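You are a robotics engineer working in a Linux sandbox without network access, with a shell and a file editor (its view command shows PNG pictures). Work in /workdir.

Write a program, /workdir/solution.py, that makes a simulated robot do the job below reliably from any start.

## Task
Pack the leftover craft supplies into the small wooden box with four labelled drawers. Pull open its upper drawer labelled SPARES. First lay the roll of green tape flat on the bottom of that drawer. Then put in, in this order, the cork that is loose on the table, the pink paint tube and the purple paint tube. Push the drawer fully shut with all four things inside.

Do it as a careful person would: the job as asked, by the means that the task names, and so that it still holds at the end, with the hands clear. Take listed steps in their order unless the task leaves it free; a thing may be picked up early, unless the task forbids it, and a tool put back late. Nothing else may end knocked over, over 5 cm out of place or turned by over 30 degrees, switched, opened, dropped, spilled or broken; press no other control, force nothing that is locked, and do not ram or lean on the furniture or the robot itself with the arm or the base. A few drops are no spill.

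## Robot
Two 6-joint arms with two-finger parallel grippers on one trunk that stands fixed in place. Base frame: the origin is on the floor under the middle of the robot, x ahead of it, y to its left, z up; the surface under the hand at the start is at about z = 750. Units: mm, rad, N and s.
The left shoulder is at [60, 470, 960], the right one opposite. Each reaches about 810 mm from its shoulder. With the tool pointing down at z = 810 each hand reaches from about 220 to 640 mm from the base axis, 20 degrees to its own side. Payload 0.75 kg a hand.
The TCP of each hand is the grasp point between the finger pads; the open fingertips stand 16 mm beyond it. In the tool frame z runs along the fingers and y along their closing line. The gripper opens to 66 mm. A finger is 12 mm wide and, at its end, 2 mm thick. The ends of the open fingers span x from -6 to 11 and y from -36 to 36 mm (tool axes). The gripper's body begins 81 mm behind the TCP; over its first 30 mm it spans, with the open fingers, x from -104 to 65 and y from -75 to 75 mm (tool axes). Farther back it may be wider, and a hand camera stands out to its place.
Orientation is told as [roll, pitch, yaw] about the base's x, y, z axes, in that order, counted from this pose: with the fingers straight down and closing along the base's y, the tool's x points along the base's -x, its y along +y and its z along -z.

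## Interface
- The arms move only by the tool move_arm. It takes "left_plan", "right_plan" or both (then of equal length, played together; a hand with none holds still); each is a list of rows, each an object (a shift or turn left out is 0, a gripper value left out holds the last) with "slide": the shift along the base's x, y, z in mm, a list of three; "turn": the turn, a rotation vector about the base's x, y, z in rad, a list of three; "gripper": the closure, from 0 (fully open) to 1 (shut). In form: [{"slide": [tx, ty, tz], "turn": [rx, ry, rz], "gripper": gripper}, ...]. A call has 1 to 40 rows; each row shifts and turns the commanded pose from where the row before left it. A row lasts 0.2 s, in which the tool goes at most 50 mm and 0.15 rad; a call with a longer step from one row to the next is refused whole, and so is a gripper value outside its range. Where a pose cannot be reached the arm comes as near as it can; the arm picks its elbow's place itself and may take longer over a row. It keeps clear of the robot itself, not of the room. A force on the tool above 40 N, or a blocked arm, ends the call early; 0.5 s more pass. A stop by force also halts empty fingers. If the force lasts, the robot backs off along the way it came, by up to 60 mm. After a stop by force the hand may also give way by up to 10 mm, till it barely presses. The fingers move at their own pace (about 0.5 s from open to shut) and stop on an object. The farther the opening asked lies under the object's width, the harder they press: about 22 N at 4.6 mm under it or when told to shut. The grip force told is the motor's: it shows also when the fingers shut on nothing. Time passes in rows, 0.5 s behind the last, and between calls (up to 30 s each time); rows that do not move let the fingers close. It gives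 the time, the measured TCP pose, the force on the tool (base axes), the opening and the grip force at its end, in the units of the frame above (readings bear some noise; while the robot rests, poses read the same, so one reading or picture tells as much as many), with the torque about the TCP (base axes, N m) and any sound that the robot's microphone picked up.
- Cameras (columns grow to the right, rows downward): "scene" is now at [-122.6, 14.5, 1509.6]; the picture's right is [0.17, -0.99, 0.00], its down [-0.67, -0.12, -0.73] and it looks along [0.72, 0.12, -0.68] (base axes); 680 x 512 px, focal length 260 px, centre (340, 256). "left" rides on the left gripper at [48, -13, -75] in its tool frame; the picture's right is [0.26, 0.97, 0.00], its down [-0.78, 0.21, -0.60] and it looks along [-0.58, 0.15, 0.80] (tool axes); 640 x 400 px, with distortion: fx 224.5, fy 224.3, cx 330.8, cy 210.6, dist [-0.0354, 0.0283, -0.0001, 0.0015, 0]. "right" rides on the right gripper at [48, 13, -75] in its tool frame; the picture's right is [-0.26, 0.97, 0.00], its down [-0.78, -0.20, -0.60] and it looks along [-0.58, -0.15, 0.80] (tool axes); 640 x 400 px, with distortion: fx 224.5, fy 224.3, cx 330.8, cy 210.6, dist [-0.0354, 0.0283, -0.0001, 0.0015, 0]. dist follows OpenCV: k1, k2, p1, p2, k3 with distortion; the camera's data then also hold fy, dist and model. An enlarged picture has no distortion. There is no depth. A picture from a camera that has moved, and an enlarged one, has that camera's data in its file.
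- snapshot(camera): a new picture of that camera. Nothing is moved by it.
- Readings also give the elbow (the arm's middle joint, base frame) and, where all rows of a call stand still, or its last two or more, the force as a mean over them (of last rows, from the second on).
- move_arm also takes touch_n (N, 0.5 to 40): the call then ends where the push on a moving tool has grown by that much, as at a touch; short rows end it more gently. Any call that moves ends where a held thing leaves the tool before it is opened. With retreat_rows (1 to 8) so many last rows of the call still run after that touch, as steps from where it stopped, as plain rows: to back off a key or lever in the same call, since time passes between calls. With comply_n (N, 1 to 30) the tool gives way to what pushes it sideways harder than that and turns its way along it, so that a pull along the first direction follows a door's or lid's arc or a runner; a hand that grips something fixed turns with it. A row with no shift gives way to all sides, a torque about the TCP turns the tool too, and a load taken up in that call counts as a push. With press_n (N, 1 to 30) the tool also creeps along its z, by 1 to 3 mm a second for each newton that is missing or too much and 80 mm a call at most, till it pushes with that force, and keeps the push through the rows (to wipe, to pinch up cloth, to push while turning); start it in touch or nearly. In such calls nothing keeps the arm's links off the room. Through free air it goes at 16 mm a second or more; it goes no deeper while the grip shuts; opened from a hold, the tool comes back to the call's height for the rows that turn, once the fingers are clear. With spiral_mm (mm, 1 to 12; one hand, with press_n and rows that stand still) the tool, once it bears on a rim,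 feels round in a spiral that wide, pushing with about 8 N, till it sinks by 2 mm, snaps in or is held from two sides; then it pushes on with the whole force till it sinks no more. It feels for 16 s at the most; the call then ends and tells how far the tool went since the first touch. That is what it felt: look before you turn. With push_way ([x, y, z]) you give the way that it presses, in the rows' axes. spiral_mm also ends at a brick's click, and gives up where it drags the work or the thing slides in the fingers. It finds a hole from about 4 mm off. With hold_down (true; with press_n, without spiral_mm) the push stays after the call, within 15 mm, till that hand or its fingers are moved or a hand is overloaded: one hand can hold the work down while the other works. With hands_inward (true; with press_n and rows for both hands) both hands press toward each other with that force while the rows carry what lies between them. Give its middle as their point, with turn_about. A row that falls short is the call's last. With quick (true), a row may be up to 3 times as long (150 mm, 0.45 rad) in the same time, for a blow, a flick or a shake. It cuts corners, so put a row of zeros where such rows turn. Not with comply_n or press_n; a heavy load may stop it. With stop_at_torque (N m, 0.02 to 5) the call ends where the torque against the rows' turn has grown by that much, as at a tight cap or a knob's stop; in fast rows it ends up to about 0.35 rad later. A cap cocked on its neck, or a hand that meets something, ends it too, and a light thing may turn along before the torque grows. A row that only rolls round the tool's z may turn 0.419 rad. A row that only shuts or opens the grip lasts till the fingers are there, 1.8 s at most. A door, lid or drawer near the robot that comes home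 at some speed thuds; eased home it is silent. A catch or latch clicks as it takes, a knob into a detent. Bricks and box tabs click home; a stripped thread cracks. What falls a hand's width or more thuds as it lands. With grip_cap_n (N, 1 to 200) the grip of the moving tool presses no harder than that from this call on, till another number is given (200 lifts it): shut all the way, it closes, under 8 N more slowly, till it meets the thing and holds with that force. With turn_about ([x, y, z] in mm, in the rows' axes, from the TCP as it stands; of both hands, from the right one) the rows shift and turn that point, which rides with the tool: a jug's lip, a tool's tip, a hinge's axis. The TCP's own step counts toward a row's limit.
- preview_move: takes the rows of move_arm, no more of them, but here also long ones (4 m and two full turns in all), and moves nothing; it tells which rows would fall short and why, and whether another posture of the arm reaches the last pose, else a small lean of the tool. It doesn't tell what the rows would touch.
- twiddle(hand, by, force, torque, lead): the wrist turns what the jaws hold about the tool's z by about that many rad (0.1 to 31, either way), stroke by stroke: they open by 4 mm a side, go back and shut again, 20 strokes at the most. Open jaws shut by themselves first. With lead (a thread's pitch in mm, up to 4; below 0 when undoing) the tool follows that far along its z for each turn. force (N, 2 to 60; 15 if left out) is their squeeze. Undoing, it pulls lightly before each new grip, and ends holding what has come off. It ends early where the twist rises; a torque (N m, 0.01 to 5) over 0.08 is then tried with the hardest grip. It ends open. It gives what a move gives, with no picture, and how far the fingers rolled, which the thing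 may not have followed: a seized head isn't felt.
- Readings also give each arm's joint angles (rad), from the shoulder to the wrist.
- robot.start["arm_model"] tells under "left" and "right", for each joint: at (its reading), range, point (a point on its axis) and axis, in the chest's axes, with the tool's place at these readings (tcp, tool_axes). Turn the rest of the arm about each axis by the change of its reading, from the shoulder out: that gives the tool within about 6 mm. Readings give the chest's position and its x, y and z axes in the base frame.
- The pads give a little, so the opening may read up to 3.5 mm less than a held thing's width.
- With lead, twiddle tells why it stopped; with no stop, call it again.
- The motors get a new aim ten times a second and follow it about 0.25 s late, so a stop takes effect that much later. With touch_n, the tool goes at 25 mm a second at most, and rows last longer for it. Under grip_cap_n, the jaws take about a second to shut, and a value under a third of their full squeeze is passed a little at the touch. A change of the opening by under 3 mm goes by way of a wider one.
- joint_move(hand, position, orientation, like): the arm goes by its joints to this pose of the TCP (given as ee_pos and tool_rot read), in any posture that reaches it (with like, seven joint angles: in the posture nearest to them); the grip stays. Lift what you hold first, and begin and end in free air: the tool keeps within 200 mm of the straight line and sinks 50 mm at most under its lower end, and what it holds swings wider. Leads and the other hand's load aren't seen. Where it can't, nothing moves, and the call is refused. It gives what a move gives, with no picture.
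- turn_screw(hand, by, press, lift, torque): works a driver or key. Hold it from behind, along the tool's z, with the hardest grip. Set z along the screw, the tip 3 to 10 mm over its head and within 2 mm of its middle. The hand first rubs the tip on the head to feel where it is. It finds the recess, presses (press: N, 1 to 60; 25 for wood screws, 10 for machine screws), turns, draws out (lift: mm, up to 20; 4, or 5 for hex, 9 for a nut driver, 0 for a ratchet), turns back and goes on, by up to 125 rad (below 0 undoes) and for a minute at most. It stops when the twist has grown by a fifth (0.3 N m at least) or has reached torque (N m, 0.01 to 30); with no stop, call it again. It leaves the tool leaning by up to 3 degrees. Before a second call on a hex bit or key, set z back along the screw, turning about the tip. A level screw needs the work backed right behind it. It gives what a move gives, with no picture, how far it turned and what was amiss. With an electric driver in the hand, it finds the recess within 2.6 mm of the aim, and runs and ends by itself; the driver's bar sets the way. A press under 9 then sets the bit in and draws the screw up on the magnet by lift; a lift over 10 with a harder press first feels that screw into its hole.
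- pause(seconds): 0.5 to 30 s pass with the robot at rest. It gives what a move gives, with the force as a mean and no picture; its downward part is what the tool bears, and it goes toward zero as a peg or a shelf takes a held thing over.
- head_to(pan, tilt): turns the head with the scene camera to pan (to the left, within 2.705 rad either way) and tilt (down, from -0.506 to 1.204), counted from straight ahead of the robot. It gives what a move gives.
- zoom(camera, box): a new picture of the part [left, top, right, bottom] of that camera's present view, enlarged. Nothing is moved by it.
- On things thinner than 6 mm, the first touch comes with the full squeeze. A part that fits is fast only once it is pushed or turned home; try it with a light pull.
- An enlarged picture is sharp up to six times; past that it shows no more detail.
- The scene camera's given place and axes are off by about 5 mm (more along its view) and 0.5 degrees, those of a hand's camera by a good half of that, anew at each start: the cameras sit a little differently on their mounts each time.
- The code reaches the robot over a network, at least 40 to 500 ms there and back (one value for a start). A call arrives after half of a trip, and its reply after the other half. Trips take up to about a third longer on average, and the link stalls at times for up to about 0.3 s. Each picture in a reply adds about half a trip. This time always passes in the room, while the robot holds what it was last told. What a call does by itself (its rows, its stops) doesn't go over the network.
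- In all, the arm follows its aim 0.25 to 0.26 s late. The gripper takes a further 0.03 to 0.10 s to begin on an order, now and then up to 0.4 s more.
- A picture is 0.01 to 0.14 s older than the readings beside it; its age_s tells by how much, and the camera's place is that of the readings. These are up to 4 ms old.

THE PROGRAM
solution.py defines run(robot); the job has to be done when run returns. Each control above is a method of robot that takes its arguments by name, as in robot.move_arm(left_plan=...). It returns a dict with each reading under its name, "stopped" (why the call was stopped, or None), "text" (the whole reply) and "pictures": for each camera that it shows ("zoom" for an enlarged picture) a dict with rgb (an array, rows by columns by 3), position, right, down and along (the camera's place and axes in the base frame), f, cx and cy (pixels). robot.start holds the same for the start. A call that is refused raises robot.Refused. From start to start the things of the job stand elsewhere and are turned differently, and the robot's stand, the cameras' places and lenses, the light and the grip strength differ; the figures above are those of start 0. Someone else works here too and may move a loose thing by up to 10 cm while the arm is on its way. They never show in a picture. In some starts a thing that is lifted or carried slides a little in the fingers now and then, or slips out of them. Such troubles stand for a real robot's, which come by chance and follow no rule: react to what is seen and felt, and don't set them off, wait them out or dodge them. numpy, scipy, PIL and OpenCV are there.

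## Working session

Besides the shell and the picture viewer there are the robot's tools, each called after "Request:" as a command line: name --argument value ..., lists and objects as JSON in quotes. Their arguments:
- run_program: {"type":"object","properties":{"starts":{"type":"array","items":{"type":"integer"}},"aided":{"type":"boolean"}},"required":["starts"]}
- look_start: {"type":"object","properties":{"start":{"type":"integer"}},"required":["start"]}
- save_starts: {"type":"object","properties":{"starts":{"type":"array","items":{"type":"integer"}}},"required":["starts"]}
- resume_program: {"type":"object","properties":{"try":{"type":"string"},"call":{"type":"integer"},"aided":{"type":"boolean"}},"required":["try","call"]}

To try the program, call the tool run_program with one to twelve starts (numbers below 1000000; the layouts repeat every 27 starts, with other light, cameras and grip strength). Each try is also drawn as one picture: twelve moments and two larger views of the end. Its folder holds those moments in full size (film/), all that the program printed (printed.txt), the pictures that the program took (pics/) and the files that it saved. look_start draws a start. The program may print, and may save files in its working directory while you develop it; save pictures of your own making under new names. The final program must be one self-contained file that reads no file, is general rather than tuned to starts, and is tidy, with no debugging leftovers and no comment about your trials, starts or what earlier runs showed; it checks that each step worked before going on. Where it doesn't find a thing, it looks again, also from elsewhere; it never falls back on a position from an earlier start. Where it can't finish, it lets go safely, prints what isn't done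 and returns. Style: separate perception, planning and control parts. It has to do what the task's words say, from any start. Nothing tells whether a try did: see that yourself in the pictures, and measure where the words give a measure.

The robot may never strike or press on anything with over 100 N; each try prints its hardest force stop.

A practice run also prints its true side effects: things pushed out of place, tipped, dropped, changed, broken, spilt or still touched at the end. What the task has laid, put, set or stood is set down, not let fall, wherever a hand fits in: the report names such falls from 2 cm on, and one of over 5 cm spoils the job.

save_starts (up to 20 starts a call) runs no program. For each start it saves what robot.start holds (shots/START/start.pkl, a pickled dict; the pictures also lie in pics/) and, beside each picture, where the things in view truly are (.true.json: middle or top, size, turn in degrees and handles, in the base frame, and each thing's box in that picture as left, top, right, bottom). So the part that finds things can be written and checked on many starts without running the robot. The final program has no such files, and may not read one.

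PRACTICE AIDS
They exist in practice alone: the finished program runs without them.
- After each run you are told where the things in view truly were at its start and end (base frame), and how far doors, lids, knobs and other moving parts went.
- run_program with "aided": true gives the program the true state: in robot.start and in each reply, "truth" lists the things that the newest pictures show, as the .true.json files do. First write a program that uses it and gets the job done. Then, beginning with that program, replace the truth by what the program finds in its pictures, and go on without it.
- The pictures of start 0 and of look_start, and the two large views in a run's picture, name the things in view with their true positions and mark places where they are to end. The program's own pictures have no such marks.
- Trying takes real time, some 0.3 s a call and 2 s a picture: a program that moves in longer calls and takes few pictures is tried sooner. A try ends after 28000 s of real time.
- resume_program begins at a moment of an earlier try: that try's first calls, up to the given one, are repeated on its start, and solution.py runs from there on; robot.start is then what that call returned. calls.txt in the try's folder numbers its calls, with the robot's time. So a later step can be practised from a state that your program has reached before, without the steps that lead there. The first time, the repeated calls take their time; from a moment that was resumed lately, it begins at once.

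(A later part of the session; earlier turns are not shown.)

```bash
cd /workdir; cat src/b_models.py src/e_supplies.py
```

```text
# =================================================================================================
# Shapes of the chest, the supplies and the gripper
# =================================================================================================

TABLE_LEVEL = 750.0
TRUNK_FRONT, TRUNK_TOP = 178.0, 848.0
CHEST_HALF_WIDTH, CHEST_DEPTH, CHEST_HEIGHT = 105, 140, 170
CHEST_BOX = ((0, -CHEST_HALF_WIDTH, 0), (CHEST_DEPTH, CHEST_HALF_WIDTH, CHEST_HEIGHT))
CELLS = grid((51, -51), (126, 44))
CELL_HALF, FRONT_HALF = np.array([48.0, 38.0]), np.array([45.0, 35.3])
LABEL_SHIFT, LABEL_HALF = np.array([0, 18.5]), np.array([23.1, 7.2])
KNOB_OUT, KNOB_DROP, KNOB_RADIUS = 16.0, 9.5, 9.0
DRAWER_LENGTH, DRAWER_WALL, DRAWER_TRAVEL = 128.0, 3.3, 95.0


class Drawer(namedtuple("Drawer", "cell out")):
    """The drawer in a cell (y, z) of the chest, pulled out by some way."""

    def box(self, inset=0.0):
        return (np.append(-self.out, self.cell - FRONT_HALF) + inset,
                np.append(DRAWER_LENGTH - self.out, self.cell + FRONT_HALF) - inset)

    @property
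    def frame(self):
        return pose(-X * self.out)

    @property
    def floor(self):
        return self.box(DRAWER_WALL)[0][2]

    @property
    def rim(self):
        return self.box()[1][2]

    @property
    def mouth(self):
        """Corners of the opening that is clear of the chest."""
        low, high = self.box(DRAWER_WALL)
        return grid((low[0], 0), (low[1], high[1]), [self.rim])

    @property
    def knob(self):
        return np.array([-self.out - KNOB_OUT, self.cell[0], self.cell[1] - KNOB_DROP])

    def knobs(self):
        """Boxes around all four knobs with their stems."""
        balls = [Drawer(cell, self.out * np.allclose(cell, self.cell)).knob for cell in CELLS]
        return [(ball - KNOB_RADIUS, ball + KNOB_RADIUS + X * KNOB_OUT) for ball in balls]

    def bears(self, points):
        """Which points are in the drawer or above it."""
        low, high = self.box()
        return box_distance(points, low, high + Z * 500) < 0

    def intrusion(self, points):
        """How deep the deepest of some points lies beyond the inside of the floor and walls."""
        low, high = self.box(DRAWER_WALL)
        beyond = box_distance(points, low, high + Z * 500)
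        return np.minimum(beyond, self.rim - points[..., 2]).max(axis=-1)


class Body:
    """A supply in one of the postures in which it rests: z is up, the origin is its middle.

    It is lofted through elliptic sections (place on its axis, two radii). The fingers pinch it
    along y, at a point (x, y) or up to some leeway along x from it, with their tips between two
    heights over the ground.
    """

    def __init__(self, name, sections, pitch, width, tip_heights, pinch=(0, 0), leeway=0.0,
                 hole=0.0, band=0.0):
        self.name, self.width, self.hole, self.band = name, width, hole, band
        self.sections, self.posture = np.array(sections, float), turn(Y * deg(pitch))
        self.tip_heights, self.pinch, self.leeway = tip_heights, np.array(pinch, float), leeway
        self.gape, self.loose = 42.0 if hole else width + 20, width + 7
        self.round, self.skew = pitch % 180 == 0, 0.0
        self.points = self.loft(9, 24 if hole else 8)
        self.height = -self.loft(1, 24)[:, 2].min()

    def askew(self):
        """The body as it is pinched askew, with a wide gape; the closing fingers turn it."""
        other = copy.copy(self)
        other.skew, other.gape, other.loose = 0.85, self.gape + 22, self.gape + 22
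        return other

    def ring(self, place, count=24, scale=1.0):
        radii = [np.interp(place, self.sections[:, 0], self.sections[:, k]) for k in (1, 2)]
        return circle(radii[0] * scale, place, count, radii[1] * scale) @ self.posture.T

    def loft(self, spacing, count, scale=1.0, span=None):
        first, last = span or self.sections[[0, -1], 0]
        places = np.linspace(first, last, int((last - first) / spacing) + 2)
        return np.vstack([self.ring(place, count, scale) for place in places])

    def filling(self):
        inner = self.hole / self.sections[0, 1]
        return np.vstack([self.loft(1.5, 120, scale) for scale in np.linspace(inner, 1, 10)])


CRIMP_EDGE = 2.5  # A tube's striped edge, which hardly shows against wood.


def tube_body(name, length, cap, barrel, crimp):
    end = length / 2
    sections = [(-end, cap, cap), (11 - end, cap, cap), (14.5 - end, barrel, barrel),
                (-4, 0.8 * barrel, 1.13 * barrel), (end - 5.5, 0.8, crimp),
                (end + CRIMP_EDGE, 0.8, crimp)]
    return Body(name, sections, 94, 2.1 * barrel, (1, 1), (-4, 0), 26, band=17)


CORK_SECTIONS = [(-16, 8.3, 8.3), (16, 10.7, 10.7)]
SUPPLIES = {
    "tape": [Body("tape", [(-9.5, 31, 31), (9.5, 31, 31)], 0, 13.5, (3, 6), (0, 24.2), hole=17.5)],
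    "cork": [Body("cork", CORK_SECTIONS, 0, 21, (14, 21)),
             Body("cork", CORK_SECTIONS, 85.7, 20, (3, 3)),
             Body("cork", CORK_SECTIONS, 180, 19, (14, 21))],
    "pink tube": [tube_body("pink tube", 95, 5.5, 6.6, 9.5)],
    "purple tube": [tube_body("purple tube", 97, 6.5, 7.7, 11)],
}


class Thing(namedtuple("Thing", "body frame")):
    @property
    def middle(self):
        return self.frame[:3, 3]

    @property
    def points(self):
        return apply(self.frame, self.body.points)

    def moved(self, frame):
        return Thing(self.body, frame @ self.frame)

    def laid_on(self, level):
        yaw = np.arctan2(self.frame[1, 0], self.frame[0, 0])
        return Thing(self.body, flat_pose(*self.middle[:2], level + self.body.height, yaw))

    def unrolled(self):
        """A tube turned about its length so that its y is level."""
        along = self.frame[:3, 0]
        across = unit(np.cross(Z, along))
        return Thing(self.body, pose(self.middle,
                                     np.column_stack([along, across, np.cross(along, across)])))


FULL_OPENING = 66.0
PAD, HAND_CAMERA = np.array([3.5, 0, 9.0]), np.array([48.0, 0, -75])
# Sections of a finger: z, least and most x, least and most y outward from the pad.
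FINGER = np.array([(16, -1, 8.4, 0, 2), (0, -7, 12.5, 0, 8.8), (-38, -21, 22, 4, 25),
                   (-53, -28, 26, 6, 27), (-78, -28, 26, 6, 27)])
GRIPPER_BOXES = [((-38, -76, -105), (30, 76, -78)), ((36, -26, -97), (65, 26, -72)),
                 ((-115, -23, -145), (-40, 23, -97)), ((-40, -38, -235), (30, 38, -105))]


def finger_edges(opening, depths=FINGER[:, 0]):
    """Points on the long edges of the fingers, by finger and depth (tool z)."""
    bounds = np.array([np.interp(depths, FINGER[::-1, 0], FINGER[::-1, k]) for k in range(5)])
    edges = np.stack([bounds[[i, j, 0]].T for i in (1, 2) for j in (3, 4)], 1) + Y * opening / 2
    return np.stack([edges, edges * [1, -1, 1]])


def finger_points(opening):
    return finger_edges(opening, np.linspace(16, -78, 22)).reshape(-1, 3)


def edge_points(low, high, spacing):
    """Points on the edges of a box, but for those of its back."""
    lattice = grid(*[np.linspace(a, b, int((b - a) / spacing) + 2) for a, b in zip(low, high)])
    on_edge = np.sum((lattice == low) | (lattice == high), axis=1) >= 2
    return lattice[on_edge & (lattice[:, 2] > low[2])]


HOUSING = np.vstack([edge_points(*box, spacing)
                     for box, spacing in zip(GRIPPER_BOXES, (8, 7, 9, 35))])


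# =================================================================================================
# Perception: the supplies
# =================================================================================================

# How a part's tones differ from those around it; None stands for any difference.
GREEN, PALE, PAINTED = np.float32([[0, -3.5, 0], [0, 0, -4], [0, 1.8, -1.8]])
LIT, SHINY = np.float32([[3, 0, -7], [3, -4, -7]])
ANY_TONE = np.array([6, 10, 10], np.float32)
COMPASS = circle(1, 0, 24)[:, :2]


def visible_parts(body, in_shade=False):
    """Convex parts of a body, each with the cue by which its outline shows."""
    first, last = body.sections[[0, -1], 0]
    if body.name == "tape":
        return [(body.loft(99, 32), GREEN), (body.ring(last, 24, 0.66), -GREEN)]
    if body.name == "cork":
        ends = [body.ring(first), body.ring(last)]
        top = max(ends, key=lambda ring: ring[0, 2])
        return [(np.vstack(ends), None)] + [(top, LIT if in_shade else None)] * body.round
    metal = SHINY if in_shade else PALE
    return [(body.loft(45, 16, span=(first + 14.5, last - CRIMP_EDGE)), metal),
            (body.loft(99, 12, span=(first, first + 11)), metal),
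            (body.loft(99, 16, span=(first + 17.5, -4.3)), PAINTED)]


def coloured(view, name):
    """The pixels that may belong to a supply (of a tube, to its painted band)."""
    red, yellow = view.tones[..., 1], view.tones[..., 2]
    if name == "tape":
        return (red < -0.04) & (yellow > 0.15)
    if name == "pink tube":
        return (red > 0.4) & (red < 1.1) & (red + yellow > 0.22) & (yellow < 0.12)
    if name == "purple tube":
        return (red - yellow > 0.35) & (red + yellow < 0.22)
    return (red > 0.1) & (red < 0.8) & (yellow > 0.3) & (yellow < 1.0)


def outline_match(view, parts, frames):
    """For each pose, the length of the outlines: as far as edges show, as in view, and in all."""
    scale = view.scale_at(frames[:, :3, 3].mean(axis=0))
    matched = in_view = total = 0
    for points, cue in parts:
        pixels = view.project(apply(frames, points)).astype(np.float32)
        corners = np.take_along_axis(pixels, (pixels @ COMPASS.T).argmax(axis=1)[..., None], 1)
        sides = np.roll(corners, -1, axis=1) - corners
        spots = corners[:, :, None] + sides[:, :, None] * (np.arange(5)[:, None] + 0.5) / 5
        outward = unit(sides[:, :, None, ::-1] * [1, -1])
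        length = norm(sides, axis=-1)[..., None] / 5
        shown = view.shows(spots) * length
        for reach, weight in ((max(1.2, 0.8 * scale), 0.65), (max(2.5, 2.2 * scale), 0.35)):
            inside, outside, beyond = (sample(view.tones, spots + k * reach * outward)
                                       for k in (-1, 1, 3))
            if cue is None:
                drift = (outside - beyond) * ANY_TONE
                edge = (np.tanh(norm((inside - outside) * ANY_TONE - drift, axis=-1))
                        - 0.4 * np.tanh(norm(drift, axis=-1) / 2))
            else:
                edge = np.tanh((inside - outside) @ cue)
            matched = matched + weight * np.sum(edge * shown, axis=(1, 2))
        in_view, total = in_view + shown.sum(axis=(1, 2)), total + 5 * length.sum(axis=(1, 2))
    return np.array([matched, in_view, total])


Found = namedtuple("Found", "thing quality in_view")


def fit_thing(views, thing, pivot, reach, drawer=None):
    """Twists a thing about a pivot frame, by up to reach (six numbers), to suit the views.

    With a drawer, the thing is taken to lie in it or on it, and not within its walls.
    """
    parts, reach = visible_parts(thing.body, drawer is not None), np.array(reach, float)
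    free = np.flatnonzero(reach)
    lengths = [outline_match(view, parts, thing.frame[None])[2] for view in views]

    def frames(shares):
        change = np.zeros((shares.shape[1], 6))
        change[:, free] = shares.T * reach[free]
        return pivot @ twist(change) @ inv(pivot) @ thing.frame

    def match(shares):
        return np.mean([outline_match(view, parts, frames(shares)) / length
                        for view, length in zip(views, lengths)], axis=0)

    def cost(shares):
        matched, in_view, _ = match(shares)
        depth = drawer.intrusion(apply(frames(shares), thing.body.points[::3])) if drawer else 0
        return 100 * (0.25 * in_view - matched) + 2 * np.maximum(depth - 2, 0)

    best = minimise(cost, [(-1, 1)] * len(free), 30 * len(free), 6 * len(free) + 8)[0][:, None]
    matched, in_view, total = match(best)[:, 0]
    return Found(Thing(thing.body, frames(best)[0]), matched / max(in_view, 0.05),
                 in_view / max(total, 1))


def cork_likeness(view, thing):
    """How well the shading suits a cork on wood: paler where it faces up, dark at its foot."""
    body, rot = thing.body, thing.frame[:3, :3] @ thing.body.posture
    first, last = body.sections[[0, -1], 0]
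    side = body.loft(6, 12, span=(first + 3, last - 3))
    ends = [body.ring(place, 12, 0.5) for place in (first, last)]
    points = apply(thing.frame, np.vstack([side] + ends))
    normals = np.vstack([circle(1, 0, 12)] * (len(side) // 12) + [-Z] * 12 + [Z] * 12) @ rot.T
    sight = unit(view.frame[:3, 3] - points)
    seen = (np.sum(normals * sight, axis=1) > 0.3) & view.shows(view.project(points))
    pixels = view.project(thing.points)
    around = pixels[(pixels @ COMPASS.T).argmax(axis=0)] + 7 * view.scale_at(points[0]) * COMPASS
    around = around[view.shows(around)]
    if seen.sum() < 8 or len(around) < 8:
        return 0.0
    up = np.clip(normals[seen, 2:], 0, 1)
    heights = points[seen, 2] - points[:, 2].min()
    upright = np.array([-1.05, 0.1, 0.08]) + np.outer(heights, 0.031 * X)
    expected = up * (0, -0.04, -0.12) + (1 - up) * upright
    outside = sample(view.tones, around)
    wood = np.median(outside, axis=0)

    def agreement(errors):
        return np.mean(np.exp(-np.sum((errors / (0.35, 0.12, 0.12)) ** 2, axis=1)))

    inside = sample(view.tones, view.project(points[seen])) - wood
    return agreement(outside - wood) * agreement(inside - expected)


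def cork_spots(view, scale, sense):
    """Pixels of cork-sized patches that are lighter (sense 1) or darker than what is around."""
    def blur(image, sigma):
        return cv2.GaussianBlur(image.astype(np.float32), (0, 0), sigma * scale)

    known, wooden, size = view.hidden == 0, coloured(view, "cork"), int(24 * scale) | 1
    bold = sense * (blur(view.light, 3.5) - blur(view.light * known, 14) / (blur(known, 14) + 1e-6))
    bold *= (blur(wooden, 3.5) > 0.85) * (blur(known, 3.5) > 0.95)
    if sense < 0:
        bold *= blur(wooden | ~known, 14) ** 4
    rows, columns = np.nonzero((bold == cv2.dilate(bold, np.ones((size, size)))) & (bold > 0.08))
    return np.column_stack([columns, rows])[np.argsort(-bold[rows, columns])]


def spots_of(view, name, scale, in_shade=False):
    """Pixels around which a supply may be, the likeliest first."""
    if name == "cork":
        return cork_spots(view, scale, 1 if in_shade else -1)
    size = int(5 * scale) | 1
    mask = np.uint8(coloured(view, name) & (view.hidden == 0))
    mask = cv2.morphologyEx(mask, cv2.MORPH_CLOSE, np.ones((size, size)))
    _, _, stats, _ = cv2.connectedComponentsWithStats(mask)
    blobs = stats[1:][stats[1:, 4] > 40 * scale ** 2]
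    blobs = blobs[np.argsort(-blobs[:, 4])]
    return blobs[:, :2] + blobs[:, 2:4] / 2


def fit_level(view, body, pixel, level):
    """Fits a body that rests on a level to what shows around a pixel."""
    pivot = pose(view.on_level(pixel, level + body.height))
    reach = 8 if body.band else 18
    return fit_thing([view], Thing(body, pivot @ pose(X * body.band)), pivot,
                     (reach, reach, 0, 0, 0, 0 if body.round else 3.6))


def best_of(matches):
    return max(filter(None, matches), key=lambda match: match.quality, default=None)


def merit(found):
    """Ranks a thing's postures; lying, it has one more freedom by which to suit a picture."""
    return found.quality * found.in_view * (1 if found.thing.body.round else 0.95)


def search_level(view, name, level, allowed):
    """The best match for a supply that rests on a level, where allowed(point) holds."""
    spots = spots_of(view, name, view.scale_at(view.on_level(view.centre, level)))
    spots = [pixel for pixel in spots if norm((pixel - view.centre) / view.focal) < 1.2
             and allowed(view.on_level(pixel, level))]
    matches = []
    for pixel in spots[:8]:
        found = max((fit_level(view, body, pixel, level) for body in SUPPLIES[name]), key=merit)
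        shading = min(1, 4 * cork_likeness(view, found.thing)) if name == "cork" else 1
        matches.append(found._replace(quality=found.quality * found.in_view * shading))
    return best_of(matches)


def search_drawer(views, name, drawer):
    """The best match for a supply that lies anyhow in a drawer; the first view is from above."""
    body, view, level = SUPPLIES[name][0], views[0], drawer.floor + 25
    matches = []
    for pixel in spots_of(view, name, view.scale_at(drawer.mouth.mean(axis=0) - Z * 35), True)[:2]:
        spot = view.on_level(pixel, level + body.height)
        slant = turn(np.cross(Z, unit(view.frame[:3, 3] - spot)))
        rot = np.eye(3) if body.round else fit_level(view, body, pixel, level).thing.frame[:3, :3]
        for yaw, roll in [(0, 0)] if body.round else grid((0, np.pi), (0, np.pi / 2)):
            start = pose(spot, rot @ turn(Z * yaw) @ turn(X * roll)) @ pose(X * body.band)
            found = fit_thing(views, Thing(body, start), pose(spot, slant @ rot),
                              (12, 12, 42, 0.85, 0.85, 0 if body.round else 0.4), drawer)
            odds = 0.85 if found.thing.points[:, 2].max() > drawer.rim else 1
            matches.append(found._replace(quality=found.quality * np.sqrt(found.in_view) * odds))
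    return best_of(matches)


def sticks_out(view, thing, drawer):
    """Whether a tube reaches above the rim; what does is lit like the top of the chest."""
    ends = thing.points[thing.points[:, 2] > drawer.rim]
    top = grid((10, 20, 30), drawer.cell[0] + np.array([-20, 0, 20]), [CHEST_HEIGHT])
    return len(ends) > 0 and (np.percentile(sample(view.light, view.project(ends)), 85)
                              > np.median(sample(view.light, view.project(top))) - 0.2)


def seen_in_hand(view, held):
    """How a thing lies in the fingers: as it did, unless it clearly shows to have slid."""
    stayed = fit_thing([view], held, pose(PAD), (2, 2, 2, 0.05, 0.08, 0.05))
    slid = fit_thing([view], held, pose(PAD), (14, 2, 14, 0.05, 0.6, 0.05))
    clearly = (slid.quality > max(0.55, stayed.quality + 0.14)
               and slid.quality * slid.in_view > max(0.2, 1.15 * stayed.quality * stayed.in_view))
    return slid.thing if clearly else held


def clutter(view):
    """Points of the table that the picture shows covered by something other than wood."""
    points = grid(np.arange(-480, 280, 2.0), np.arange(-680, 680, 2.0), [0])
    pixels = view.project(points).reshape(-1, 680, 2)
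    odd = np.any(np.abs(sample(view.tones, pixels)[..., 1:] - (0.32, 0.58)) > 0.27, axis=-1)
    odd = cv2.morphologyEx(np.uint8(odd & view.shows(pixels)), cv2.MORPH_OPEN, np.ones((5, 5)))
    return points[odd.ravel() > 0]
```

```bash
cd /workdir; cat src/g_planning.py src/h_control.py
```

```text
# =================================================================================================
# Planning
# =================================================================================================

def carried(frames, points):
    """apply() in single precision, laid out so that each coordinate is quick to reach."""
    ends = np.vstack([points.T, np.ones(len(points))]).astype(np.float32)
    return np.swapaxes(frames[..., :3, :].astype(np.float32) @ ends, -1, -2)


def shortfall(value, wanted):
    return np.maximum(wanted - value, 0) ** 2


class Room:
    """What a hand must keep clear of: the robot's trunk, the chest, and what lies about.

    What is packed counts only up to some height; above that it is light and gives way.
    """

    CORNER, CELL, SHAPE = np.array([-500.0, -700.0]), 2.0, (400, 700)
    CLUTTER_HEIGHT, PACKED_HEIGHT = 30, 35

    def __init__(self, base, drawer, loose, packed, covered):
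        packed = [thing.moved(drawer.frame) for thing in packed]
        self.to_base, self.drawer = inv(base).astype(np.float32), drawer
        self.tape = next((thing for thing in packed if thing.body.hole), None)
        heights = np.zeros((2,) + self.SHAPE, np.float32)
        heights[1] = drawer.floor
        heights[self._index(covered)] = self.CLUTTER_HEIGHT
        for thing in loose + packed:
            points = apply(thing.frame, thing.body.filling())
            np.maximum.at(heights, self._index(points), points[:, 2])
        heights[1] = np.minimum(heights[1], drawer.floor + self.PACKED_HEIGHT)
        self.heights = np.stack([cv2.dilate(layer, np.ones((size, size)))
                                 for layer, size in zip(heights, (5, 3))])

    def _index(self, points):
        return (self.drawer.bears(points).astype(int),) + tuple(
            np.clip((points[..., k] - self.CORNER[k]) / self.CELL, 0, self.SHAPE[k] - 1).astype(int)
            for k in (0, 1))

    def ground(self, points):
        """The height of what lies under the points."""
        return self.heights[self._index(points)]

    def wall_distance(self, points):
        """Distance from the trunk, the chest, its knobs and the drawer, all taken as solid."""
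        ahead, _, up = (points @ row[:3] + row[3] for row in self.to_base[:3])
        boxes = [CHEST_BOX, self.drawer.box()] + self.drawer.knobs()
        return np.min([np.maximum(ahead - TRUNK_FRONT, up - TRUNK_TOP)]
                      + [box_distance(points, *box) for box in boxes], axis=0)

    def entry_distance(self, points):
        """Distance from the walls for what may only be in the drawer or above it."""
        low, high = self.drawer.box(DRAWER_WALL)
        over_rim = np.minimum(points[..., 2] - self.drawer.rim, box_distance(points, *CHEST_BOX))
        under_top = -box_distance(points, low - Z * 50, high + Z * 6)
        in_mouth = -box_distance(points, low - Z * 50, (0, high[1], 999))
        return np.maximum(over_rim, np.maximum(under_top, in_mouth))

    def clearance(self, paths, points, entering=False, ground_margin=0.0):
        """The least clearance of points along paths; the ground may come closer by a margin."""
        points = carried(paths, points)
        walls = self.entry_distance(points) if entering else self.wall_distance(points)
        above = points[..., 2] - self.ground(points) + ground_margin
        return np.minimum(walls, above).min(axis=(0, -1))

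    def passage(self, points, ways):
        """How closely points pass the edges of the drawer's mouth on their straight ways out."""
        ways = ways[:, None].astype(np.float32)
        across = ways * np.float32(X + Z)
        rises = [np.sum((edge - points) * across, axis=-1) / np.sum(across ** 2, axis=-1)
                 for edge in np.float32([self.drawer.mouth[0], Z * CHEST_HEIGHT])]
        rises = np.maximum(rises + [np.float32(self.drawer.rim) - points[..., 2]], 0)
        return self.entry_distance(points + rises[..., None] * ways).min(axis=(0, -1))

    def resting_level(self, body, middles):
        """The level on which a thing comes to rest; only the tape bears a tube steadily."""
        level = np.full(len(middles), self.drawer.floor)
        if self.tape and not body.round:
            distance = norm(middles[:, :2] - self.tape.middle[:2], axis=-1)
            level += 2 * self.tape.body.height * np.clip((33 - distance) / 8, 0, 1)
        return level


# A reach is the pose of the tool in the frame of a loose thing, a grasp that of the held thing in
# the tool frame. A way leads out of a place, by the mm of rise.
Pick = namedtuple("Pick", "reach grasp cost")
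Place = namedtuple("Place", "tool way fall cost")
Plan = namedtuple("Plan", "hand thing reach grasp hint aside cost")


def first_of(batch):
    return type(batch)(*(field[0] for field in batch))


class Planner:
    """Finds poses for one hand that are in reach and keep clear of the room."""

    CLEARANCE, EASY_SPAN, APPROACH, ENTRY = 7.0, 574.0, 55.0, 85.0
    HOPELESS = 50
    PICK_BOUNDS = [(-4, 4), (-deg(58), deg(58)), (-1, 1), (0, 1)]

    def __init__(self, hand, calibration, room):
        self.hand, self.calibration, self.room = hand, calibration, room
        self.kinematics = calibration.kinematics[hand]
        self.shoulder = apply(calibration.base(), self.kinematics.shoulder)
        trunk = calibration.base()[:2, 3]
        self.handy = trunk - 330 * unit(trunk)

    def _reach(self, tools):
        return apply(tools, -Z * self.kinematics.hand) - self.shoulder

    def _strain(self, tools):
        """A cost for poses near the end of the reach, a joint's stop or a straight wrist."""
        joints = self.calibration.joints(self.hand, tools)
        low, high = self.kinematics.limits.T
        slack, bend = np.minimum(joints - low, high - joints).min(-1), joints[..., 4]
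        return (shortfall(self.EASY_SPAN, norm(self._reach(tools), axis=-1)) / 8
                + 400 * shortfall(slack, 0.3)
                + 4000 * shortfall(np.minimum(slack, bend - 0.2), 0.13))

    def within_reach(self, tool):
        """The pose, drawn back toward the shoulder as far as its reach requires."""
        reach = self._reach(tool)
        outward = reach * [1, 1, 0]
        excess = norm(outward) - np.sqrt((self.EASY_SPAN - 8) ** 2 - reach[2] ** 2)
        return shifted(tool, -unit(outward) * max(excess, 0))

    def heading_to(self, point):
        return np.arctan2(*(point - self.shoulder)[1::-1])

    def route(self, start, target, load, step):
        """Poses of a way over the table, for a hand whose fingers and load are these points."""
        points = np.vstack([load, HOUSING])
        ends = np.stack([start, target])
        wanted = min(20, self.room.clearance(ends[:, None], points)[0] - 1)

        def over(level, back):
            stops = [self.within_reach(shifted(end, (-back, 0, max(0, level - end[2, 3]))))
                     for end in ends]
            stops = [start, shifted(start, -X * back)] + stops + [target]
            return np.concatenate([self._swing(a, b, step) for a, b in zip(stops, stops[1:])])

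        def cost(path):
            return (len(path) + self._strain(path).max()
                    + shortfall(self.room.clearance(path[:, None], points)[0], wanted))

        return min((over(level, back) for level in (125, 175, 225, 275) for back in (0, 70)),
                   key=cost)

    def _swing(self, start, end, step):
        first, last = self.calibration.joints(self.hand, np.stack([start, end]))
        travel = np.abs(last - first) * [600, 600, 450, 250, 250, 250]
        count = int(np.ceil(max(norm(travel[3:]), norm(end[:3, 3] - start[:3, 3])) / step - 0.01))
        return self.calibration.tool(self.hand, np.linspace(first, last, count + 1))[1:]

    def knob_grip(self):
        """The tool's pose for holding the knob, and its cost over the drawer's whole travel."""
        drawer = self.room.drawer
        rot = tool_rotation(0, deg([55, 62, 69, 76]), 0)
        tools = pose(drawer.knob - rot @ PAD, rot)
        ends = pose(np.outer([drawer.out, drawer.out - DRAWER_TRAVEL], X))[:, None] @ tools
        cost = (self._strain(ends).max(axis=0) + np.arange(len(rot))
                + norm(self._reach(ends[0]), axis=-1) / 30)
        return tools[cost.argmin()], cost.min()

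    def _approach_cost(self, body, tools, entering=False):
        path = tools @ pose(np.outer([0, 0.4, 1], -Z * self.APPROACH))[:, None]
        fingers = finger_points(body.loose if entering else body.gape)
        clearance = np.minimum(self.room.clearance(path, fingers, entering, self.CLEARANCE),
                               self.room.clearance(path, HOUSING))
        return 2 * shortfall(clearance, self.CLEARANCE) + self._strain(path[::2]).max(axis=0)

    def _pick(self, thing, flip, variables):
        """The variables are the hand's yaw and lean, and where the thing is pinched."""
        yaw, lean, along, height = variables
        body = thing.body
        rot = tool_rotation(0, lean, flip * np.pi)
        tip_drop = -(rot[:, 2] @ (finger_edges(0)[0, 0] - PAD).T).min(axis=-1)
        level = np.interp(height, (0, 1), body.tip_heights) + tip_drop - body.height
        spot = body.pinch + np.outer(along, (body.leeway, 0))
        steepness = rot[:, 2] @ unit(HAND_CAMERA - PAD)
        tools = pose(np.column_stack([spot, level]) - rot @ PAD, rot)
        skew = yaw / 4 * body.skew
        pivot = pose(np.column_stack([spot * (not body.round), level]))
        swivel = pose(rot=turn(np.outer(yaw if body.round else skew, Z)))
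        reach = pivot @ swivel @ inv(pivot) @ tools
        cost = (self._approach_cost(body, thing.frame @ reach, self.room.drawer.bears(thing.middle))
                + 60 * shortfall(steepness, 0.65) + 3 * lean ** 2 + height + 30 * skew ** 2
                + np.where(along < 0, 1, 8) * along ** 2)
        return Pick(reach, inv(tools), cost)

    def _place(self, body, grasp, variables):
        """The variables are the place, yaw and tilt, the gap to the ground and the way's slant."""
        x, y, yaw, roll, pitch, gap, slant_x, slant_y = variables
        room = self.room
        rot = Rotation.from_euler("ZYX", np.column_stack([yaw, pitch, roll])).as_matrix()
        frames = pose(np.column_stack([x, y, 0 * x + room.drawer.rim]), rot)
        points = carried(frames, body.points)
        ground = room.ground(points)
        frames[:, 2, 3] += gap - (points[..., 2] - ground).min(axis=-1)
        fall = frames[:, 2, 3] - body.height - room.resting_level(body, frames[:, :3, 3])
        points = carried(frames, body.points)
        headroom = room.drawer.rim - points[..., 2].max(axis=-1)
        way = np.column_stack([slant_x, slant_y, 1 + 0 * x])
        rises = np.array([0, 0.1, 0.2, 0.32, 0.45, 1]) * self.ENTRY
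        path = pose(rises[:, None, None] * way) @ frames
        tools = path @ inv(grasp)
        clearance = np.min([
            room.clearance(path, body.points, True, self.CLEARANCE),
            room.clearance(tools[[0, 1, 2, 4]], finger_points(body.loose), True, 4),
            room.clearance(tools[[0, 3]], HOUSING)], axis=0)
        passage, sideways = room.passage(points, way), np.sum(way * tools[0, :, :3, 1], axis=-1)
        cost = (shortfall(clearance, self.CLEARANCE) + shortfall(passage, self.CLEARANCE)
                + shortfall(headroom, 6) / 2 + self._strain(tools[[0, -1]]).max(axis=0)
                + 0.03 * fall ** 2 + 0.05 * gap ** 2
                + 0.015 * shortfall(room.drawer.floor + 20, ground.max(axis=-1))
                + 12 * sideways ** 2 + 8 * (roll ** 2 + pitch ** 2) + slant_x ** 2 + slant_y ** 2)
        return Place(tools[0], way, fall, cost)

    def _place_bounds(self, body):
        """The cork goes into the tape's hole, where it leaves the most room for the tubes."""
        low, high = self.room.drawer.box(DRAWER_WALL + 10)
        if body.name == "cork" and self.room.tape:
            low, high = self.room.tape.middle - 2, self.room.tape.middle + 2
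        roll, pitch = deg((28, 20) if body.round else (55, 35))
        return [(low[0], min(high[0], 5)), (low[1], high[1]), (-4, 4), (-roll, roll),
                (-pitch, pitch), (1.5, 18), (-1.1, 0.5), (-0.8, 0.8)]

    def place(self, held, hint):
        """The best place in the drawer for a thing that is held so."""
        tries = [minimise(lambda variables: self._place(*held, variables).cost,
                          self._place_bounds(held.body), 80, 70, seed, start)
                 for seed, start in enumerate([hint, None, None])]
        return first_of(self._place(*held, min(tries, key=lambda t: t[1])[0][:, None]))

    def into_drawer(self, thing, flip, seed):
        """A grasp that suits both the pick and some place in the drawer."""
        def cost(variables):
            pick = self._pick(thing, flip, variables[:4])
            return pick.cost + self._place(thing.body, pick.grasp, variables[4:]).cost

        bounds = self.PICK_BOUNDS + self._place_bounds(thing.body)
        best, total = minimise(cost, bounds, 96, 90, seed)
        pick = first_of(self._pick(thing, flip, best[:4, None]))
        return Plan(self.hand, thing, pick.reach, pick.grasp, best[4:], None, total)

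    def _spot(self, body, grasp, variables):
        """The variables are a place and a yaw on the table, between the robot and the chest."""
        x, y, yaw = variables
        frames = pose(np.column_stack([x, y, 0 * x + body.height]), turn(np.outer(yaw, Z)))
        around = circle(norm(body.points, axis=1).max() + 20, 0)
        crowded = sum(np.mean(self.room.ground(carried(frames, points)) > 1, axis=-1)
                      for points in (around, body.points))
        return frames, (self._approach_cost(body, frames @ inv(grasp)) + 200 * crowded
                        + norm(frames[:, :2, 3] - self.handy, axis=-1) / 25
                        + 3 * yaw ** 2 * (not body.round))

    def _spot_bounds(self):
        x, y = self.handy
        return [(x - 30, x + 70), (y - 160, y + 160), (-4, 4)]

    def spot(self, held):
        """A free place on the table for a thing that is held so."""
        best, _ = minimise(lambda variables: self._spot(*held, variables)[1],
                           self._spot_bounds(), 60, 40)
        return self._spot(*held, best[:, None])[0][0]

    def aside(self, thing, flip):
        """A grasp that suits both the pick and some free place on the table."""
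        def cost(variables):
            pick = self._pick(thing, flip, variables[:4])
            return pick.cost + self._spot(thing.body, pick.grasp, variables[4:])[1]

        best, total = minimise(cost, self.PICK_BOUNDS + self._spot_bounds(), 84, 60)
        pick = first_of(self._pick(thing, flip, best[:4, None]))
        spot = self._spot(thing.body, pick.grasp, best[4:, None])[0][0]
        return Plan(self.hand, thing, pick.reach, pick.grasp, None, spot, total)

    def can_reach(self, thing):
        return norm(thing.middle - self.shoulder) < self.EASY_SPAN + 190


def plan_move(planners, thing):
    """The plan for a loose thing: into the drawer, or first to a handier place; or None."""
    def direct(thing, seeds):
        return min((planner.into_drawer(thing, flip, seed) for planner in planners
                    if planner.can_reach(thing) for flip in (0, 1) for seed in seeds),
                   key=lambda plan: plan.cost, default=Plan(*[None] * 6, np.inf))

    best = direct(thing, [0])
    if best.cost > 10:
        best = min(best, direct(thing, [1, 2]), key=lambda plan: plan.cost)
    if best.cost > 22:
        detour = plan_aside(planners, thing)
        if detour and direct(Thing(thing.body, detour.aside), [0, 1]).cost + 10 < best.cost:
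            return detour
    return best if best.cost < Planner.HOPELESS else None


def plan_aside(planners, thing):
    """The plan for moving a loose thing to a handy place, or None."""
    bodies = [thing.body] + [thing.body.askew()] * (not thing.body.round)
    plans = [planner.aside(Thing(body, thing.frame), flip) for planner in planners
             if planner.can_reach(thing) for body in bodies for flip in (0, 1)]
    return min((plan for plan in plans if plan.cost < Planner.HOPELESS),
               key=lambda plan: plan.cost + 5 * plan.thing.body.skew, default=None)


def over_table(spot, held):
    """The tool's pose for a held thing to be just over a spot, with the hand off the table."""
    tool = spot @ inv(held.frame)
    lowest = apply(tool, np.vstack([finger_points(held.body.gape), HOUSING]))[:, 2].min()
    return shifted(tool, Z * max(1, 2 - lowest))


def drawer_stages(start, end):
    """Stops on a drawer's way: a short last stage, and short ones before it when going in."""
    near = end + np.clip((start - end) / 2, -8, 8)
    count = int(np.ceil((start - near) / 22)) if end < start else 1
    return [*np.linspace(start, near, count + 1)[1:], end]

# =================================================================================================
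# Control: arms and cameras
# =================================================================================================

class Link:
    """Calls the robot and keeps its newest readings."""

    def __init__(self, robot):
        self.robot, self.readings = robot, dict(robot.start)

    def call(self, control, **arguments):
        reply = getattr(self.robot, control)(**arguments)
        self.readings.update(reply)
        return reply

    def read_tool(self, hand):
        rot = Rotation.from_euler("xyz", self.readings[hand + "_tool_rot"]).as_matrix()
        return pose(self.readings[hand + "_ee_pos"], rot @ TOOL_DOWN)


class Arm:
    """Leads a soft arm along a path, commanding ahead by what friction and sag hold it back.

    Its haven is a pose in free air that it can go straight back to.
    """

    REVERSAL = np.array([2, 1.5, 4, 6, 6, 6]) / 1000
    AT_REST = np.array([0, 0.25, 0.3, 0, 0, 0])
    LEARNING, CAUGHT = 0.4, "the hand is held back"

    def __init__(self, hand, link, calibration):
        self.hand, self.link, self.calibration = hand, link, calibration
        self.kinematics = calibration.kinematics[hand]
        self.bias, self.haven = np.zeros(6), None
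        self._take_stock()

    @property
    def joints(self):
        return self.kinematics.inverse(self.link.read_tool(self.hand))

    @property
    def tool(self):
        return self.calibration.tool(self.hand, self.joints)

    @property
    def opening(self):
        return self.link.readings[self.hand + "_gripper_width"]

    def _lag(self, joints):
        shoulder, elbow = self.kinematics.gravity_load(joints)
        sag = np.array([0, -3.3 * shoulder, -2.6 * elbow, 0, 0, 0])
        friction = np.array([3, 10 + 1.5 * shoulder, 7.9, 4.2, 4.2, 4.7])
        return self.bias + (sag + friction * self.sense) / 1000

    def _take_stock(self):
        """Reckons the commanded pose of a resting arm from its readings."""
        self.sense = self.AT_REST
        self.commanded = self.kinematics.forward(self.joints + self._lag(self.joints))

    def _rows(self, path):
        rows, before = [], self.joints
        for joints in path:
            self.sense = np.clip(self.sense + (joints - before) / self.REVERSAL, -1, 1)
            for aim in interpolate(self.commanded,
                                   self.kinematics.forward(joints + self._lag(joints)), 48, 0.14):
                rows.append({"slide": list(aim[:3, 3] - self.commanded[:3, 3]),
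                             "turn": list(rotvec(aim[:3, :3] @ self.commanded[:3, :3].T))})
                self.commanded = aim
            before = joints
        return rows

    def _send(self, rows):
        for first in range(0, len(rows), 40):
            plan = {self.hand + "_plan": rows[first:first + 40]}
            reply = self.link.call("move_arm", **plan)
            if reply["stopped"] or "out of reach" in reply["text"]:
                self._take_stock()
                return reply["stopped"]
        return None

    def follow(self, poses, free=True):
        """Goes through world poses, one a row. Returns why it was stopped, or None."""
        path = self.calibration.joints(self.hand, np.asarray(poses))
        stopped = self._send(self._rows(path))
        if stopped or not free:
            return stopped
        self.bias += self.LEARNING * np.clip(path[-1] - self.joints, -0.03, 0.03) * abs(self.sense)
        return "the hand fell short" if norm(self.tool[:3, 3] - poses[-1][:3, 3]) > 45 else None

    def go(self, target, step=35, free=True):
        return self.follow(interpolate(self.tool, target, step, step * 0.0035), free)

    def settle(self, target, tolerance=1.8):
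        """Goes to a pose in free air, and corrects what it misses by."""
        for _ in range(3):
            stopped = self.go(target, 10)
            if stopped or norm(self.tool[:3, 3] - target[:3, 3]) < tolerance:
                return stopped
        return None

    def descend(self, target):
        """Goes a short way down to a pose at which it should not touch anything yet."""
        stopped = self.go(target, 7)
        return stopped or (self.CAUGHT if self.tool[2, 3] - target[2, 3] > 5.5 else None)

    def lower(self, target):
        """Goes slowly to a pose at which it may touch something."""
        for _ in range(2):
            stopped = self.go(target, 4, free=False)
            if stopped or self.tool[2, 3] - target[2, 3] < 2.5:
                return stopped
        return self.CAUGHT if self.tool[2, 3] - target[2, 3] > 9 else None

    def relax(self):
        """Stays where it is, but leans neither on its joints' friction nor on what it touches."""
        self.sense = np.zeros(6)
        return self._send(self._rows([self.joints]))

    def set_opening(self, opening):
        return self._send([{"gripper": float(np.clip(1 - opening / FULL_OPENING, 0, 1))}])

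    def grips(self, width):
        return 0.5 * width < self.opening < 1.5 * width + 3


class Eyes:
    """Takes pictures and places them in the world."""

    def __init__(self, link):
        self.link, self.scene = link, None
        start = link.readings
        self.told_mounts, mounts = {}, {}
        for hand in HANDS:
            view = View(start["pictures"][hand])
            told = self.told_mounts[hand] = inv(link.read_tool(hand)) @ view.frame
            found = find_mount(view.placed(told), start[hand + "_gripper_width"])
            mounts[hand] = told if found is None else found
        self.calibration = Calibration(
            {hand: Kinematics(start["arm_model"][hand], np.array(start["chest position"]))
             for hand in HANDS}, mounts)

    def face(self, pan, tilt):
        self.link.call("head_to", pan=pan, tilt=tilt)
        self.scene = View(self.link.call("snapshot", camera="scene")["pictures"]["scene"])

    def zoom(self, point, half_width):
        """An enlarged scene picture that spans so many mm to each side of a point."""
        size = self.scene.size
        half = size / size[0] * np.clip(half_width * self.scene.scale_at(point), 57, size[0] / 2)
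        middle = np.clip(self.scene.project(point), half, size - half)
        box = [int(edge) for edge in np.concatenate([middle - half, middle + half])]
        reply = self.link.call("zoom", camera="scene", box=box)
        return View(reply["pictures"]["zoom"]).placed(self.scene.frame)

    def from_hand(self, arm):
        """A hand picture with the fingers masked, and the joint readings that go with it."""
        view = View(self.link.call("snapshot", camera=arm.hand)["pictures"][arm.hand])
        joints = arm.kinematics.inverse(view.frame @ inv(self.told_mounts[arm.hand]))
        view = view.placed(self.calibration.camera(arm.hand, joints))
        tool = self.calibration.tool(arm.hand, joints)
        view.hide(apply(tool, finger_edges(arm.opening)[:, :4]).reshape(2, -1, 3), 3)
        return view, joints
```

```bash
cd /workdir; cat lib/mont.py; python3 lib/mont.py 028_start225 72,83,84,99,101,102 3; ls runs/028_start225/pics | sed -n 80,140p
```

```text
import sys,glob
from PIL import Image, ImageDraw
run=sys.argv[1]; nums=sys.argv[2].split(',')
cols=int(sys.argv[3]) if len(sys.argv)>3 else 3
w=1800//cols; h=int(w*0.72)
W=Image.new('RGB',(w*cols,h*((len(nums)+cols-1)//cols)))
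for k,n in enumerate(nums):
    f=glob.glob(f'runs/{run}/pics/{int(n):03d}_*.png')[0]
    i=Image.open(f).convert('RGB'); s=min(w/i.width,h/i.height)
    i=i.resize((int(i.width*s),int(i.height*s)),Image.LANCZOS)
    ImageDraw.Draw(i).text((4,4),f.split('/')[-1],fill=(255,255,255))
    W.paste(i,((k%cols)*w,(k//cols)*h))
W.save('view/a.png')
116_right.png
118_zoom.json
118_zoom.png
122_left.json
122_left.png
124_left.json
124_left.png
127_left.json
127_left.png
129_left.json
129_left.png
134_right.json
134_right.png
136_right.json
136_right.png
139_right.json
139_right.png
141_right.json
141_right.png
146_right.json
146_right.png
152_right.json
152_right.png
154_right.json
154_right.png
156_right.json
156_right.png
158_right.json
158_right.png
164_zoom.json
164_zoom.png
165_zoom.json
165_zoom.png
166_zoom.json
166_zoom.png
167_zoom.json
167_zoom.png
171_left.json
171_left.png
173_left.json
173_left.png
176_left.json
176_left.png
178_left.json
178_left.png
183_right.json
183_right.png
185_right.json
185_right.png
187_right.json
187_right.png
190_right.json
190_right.png
```

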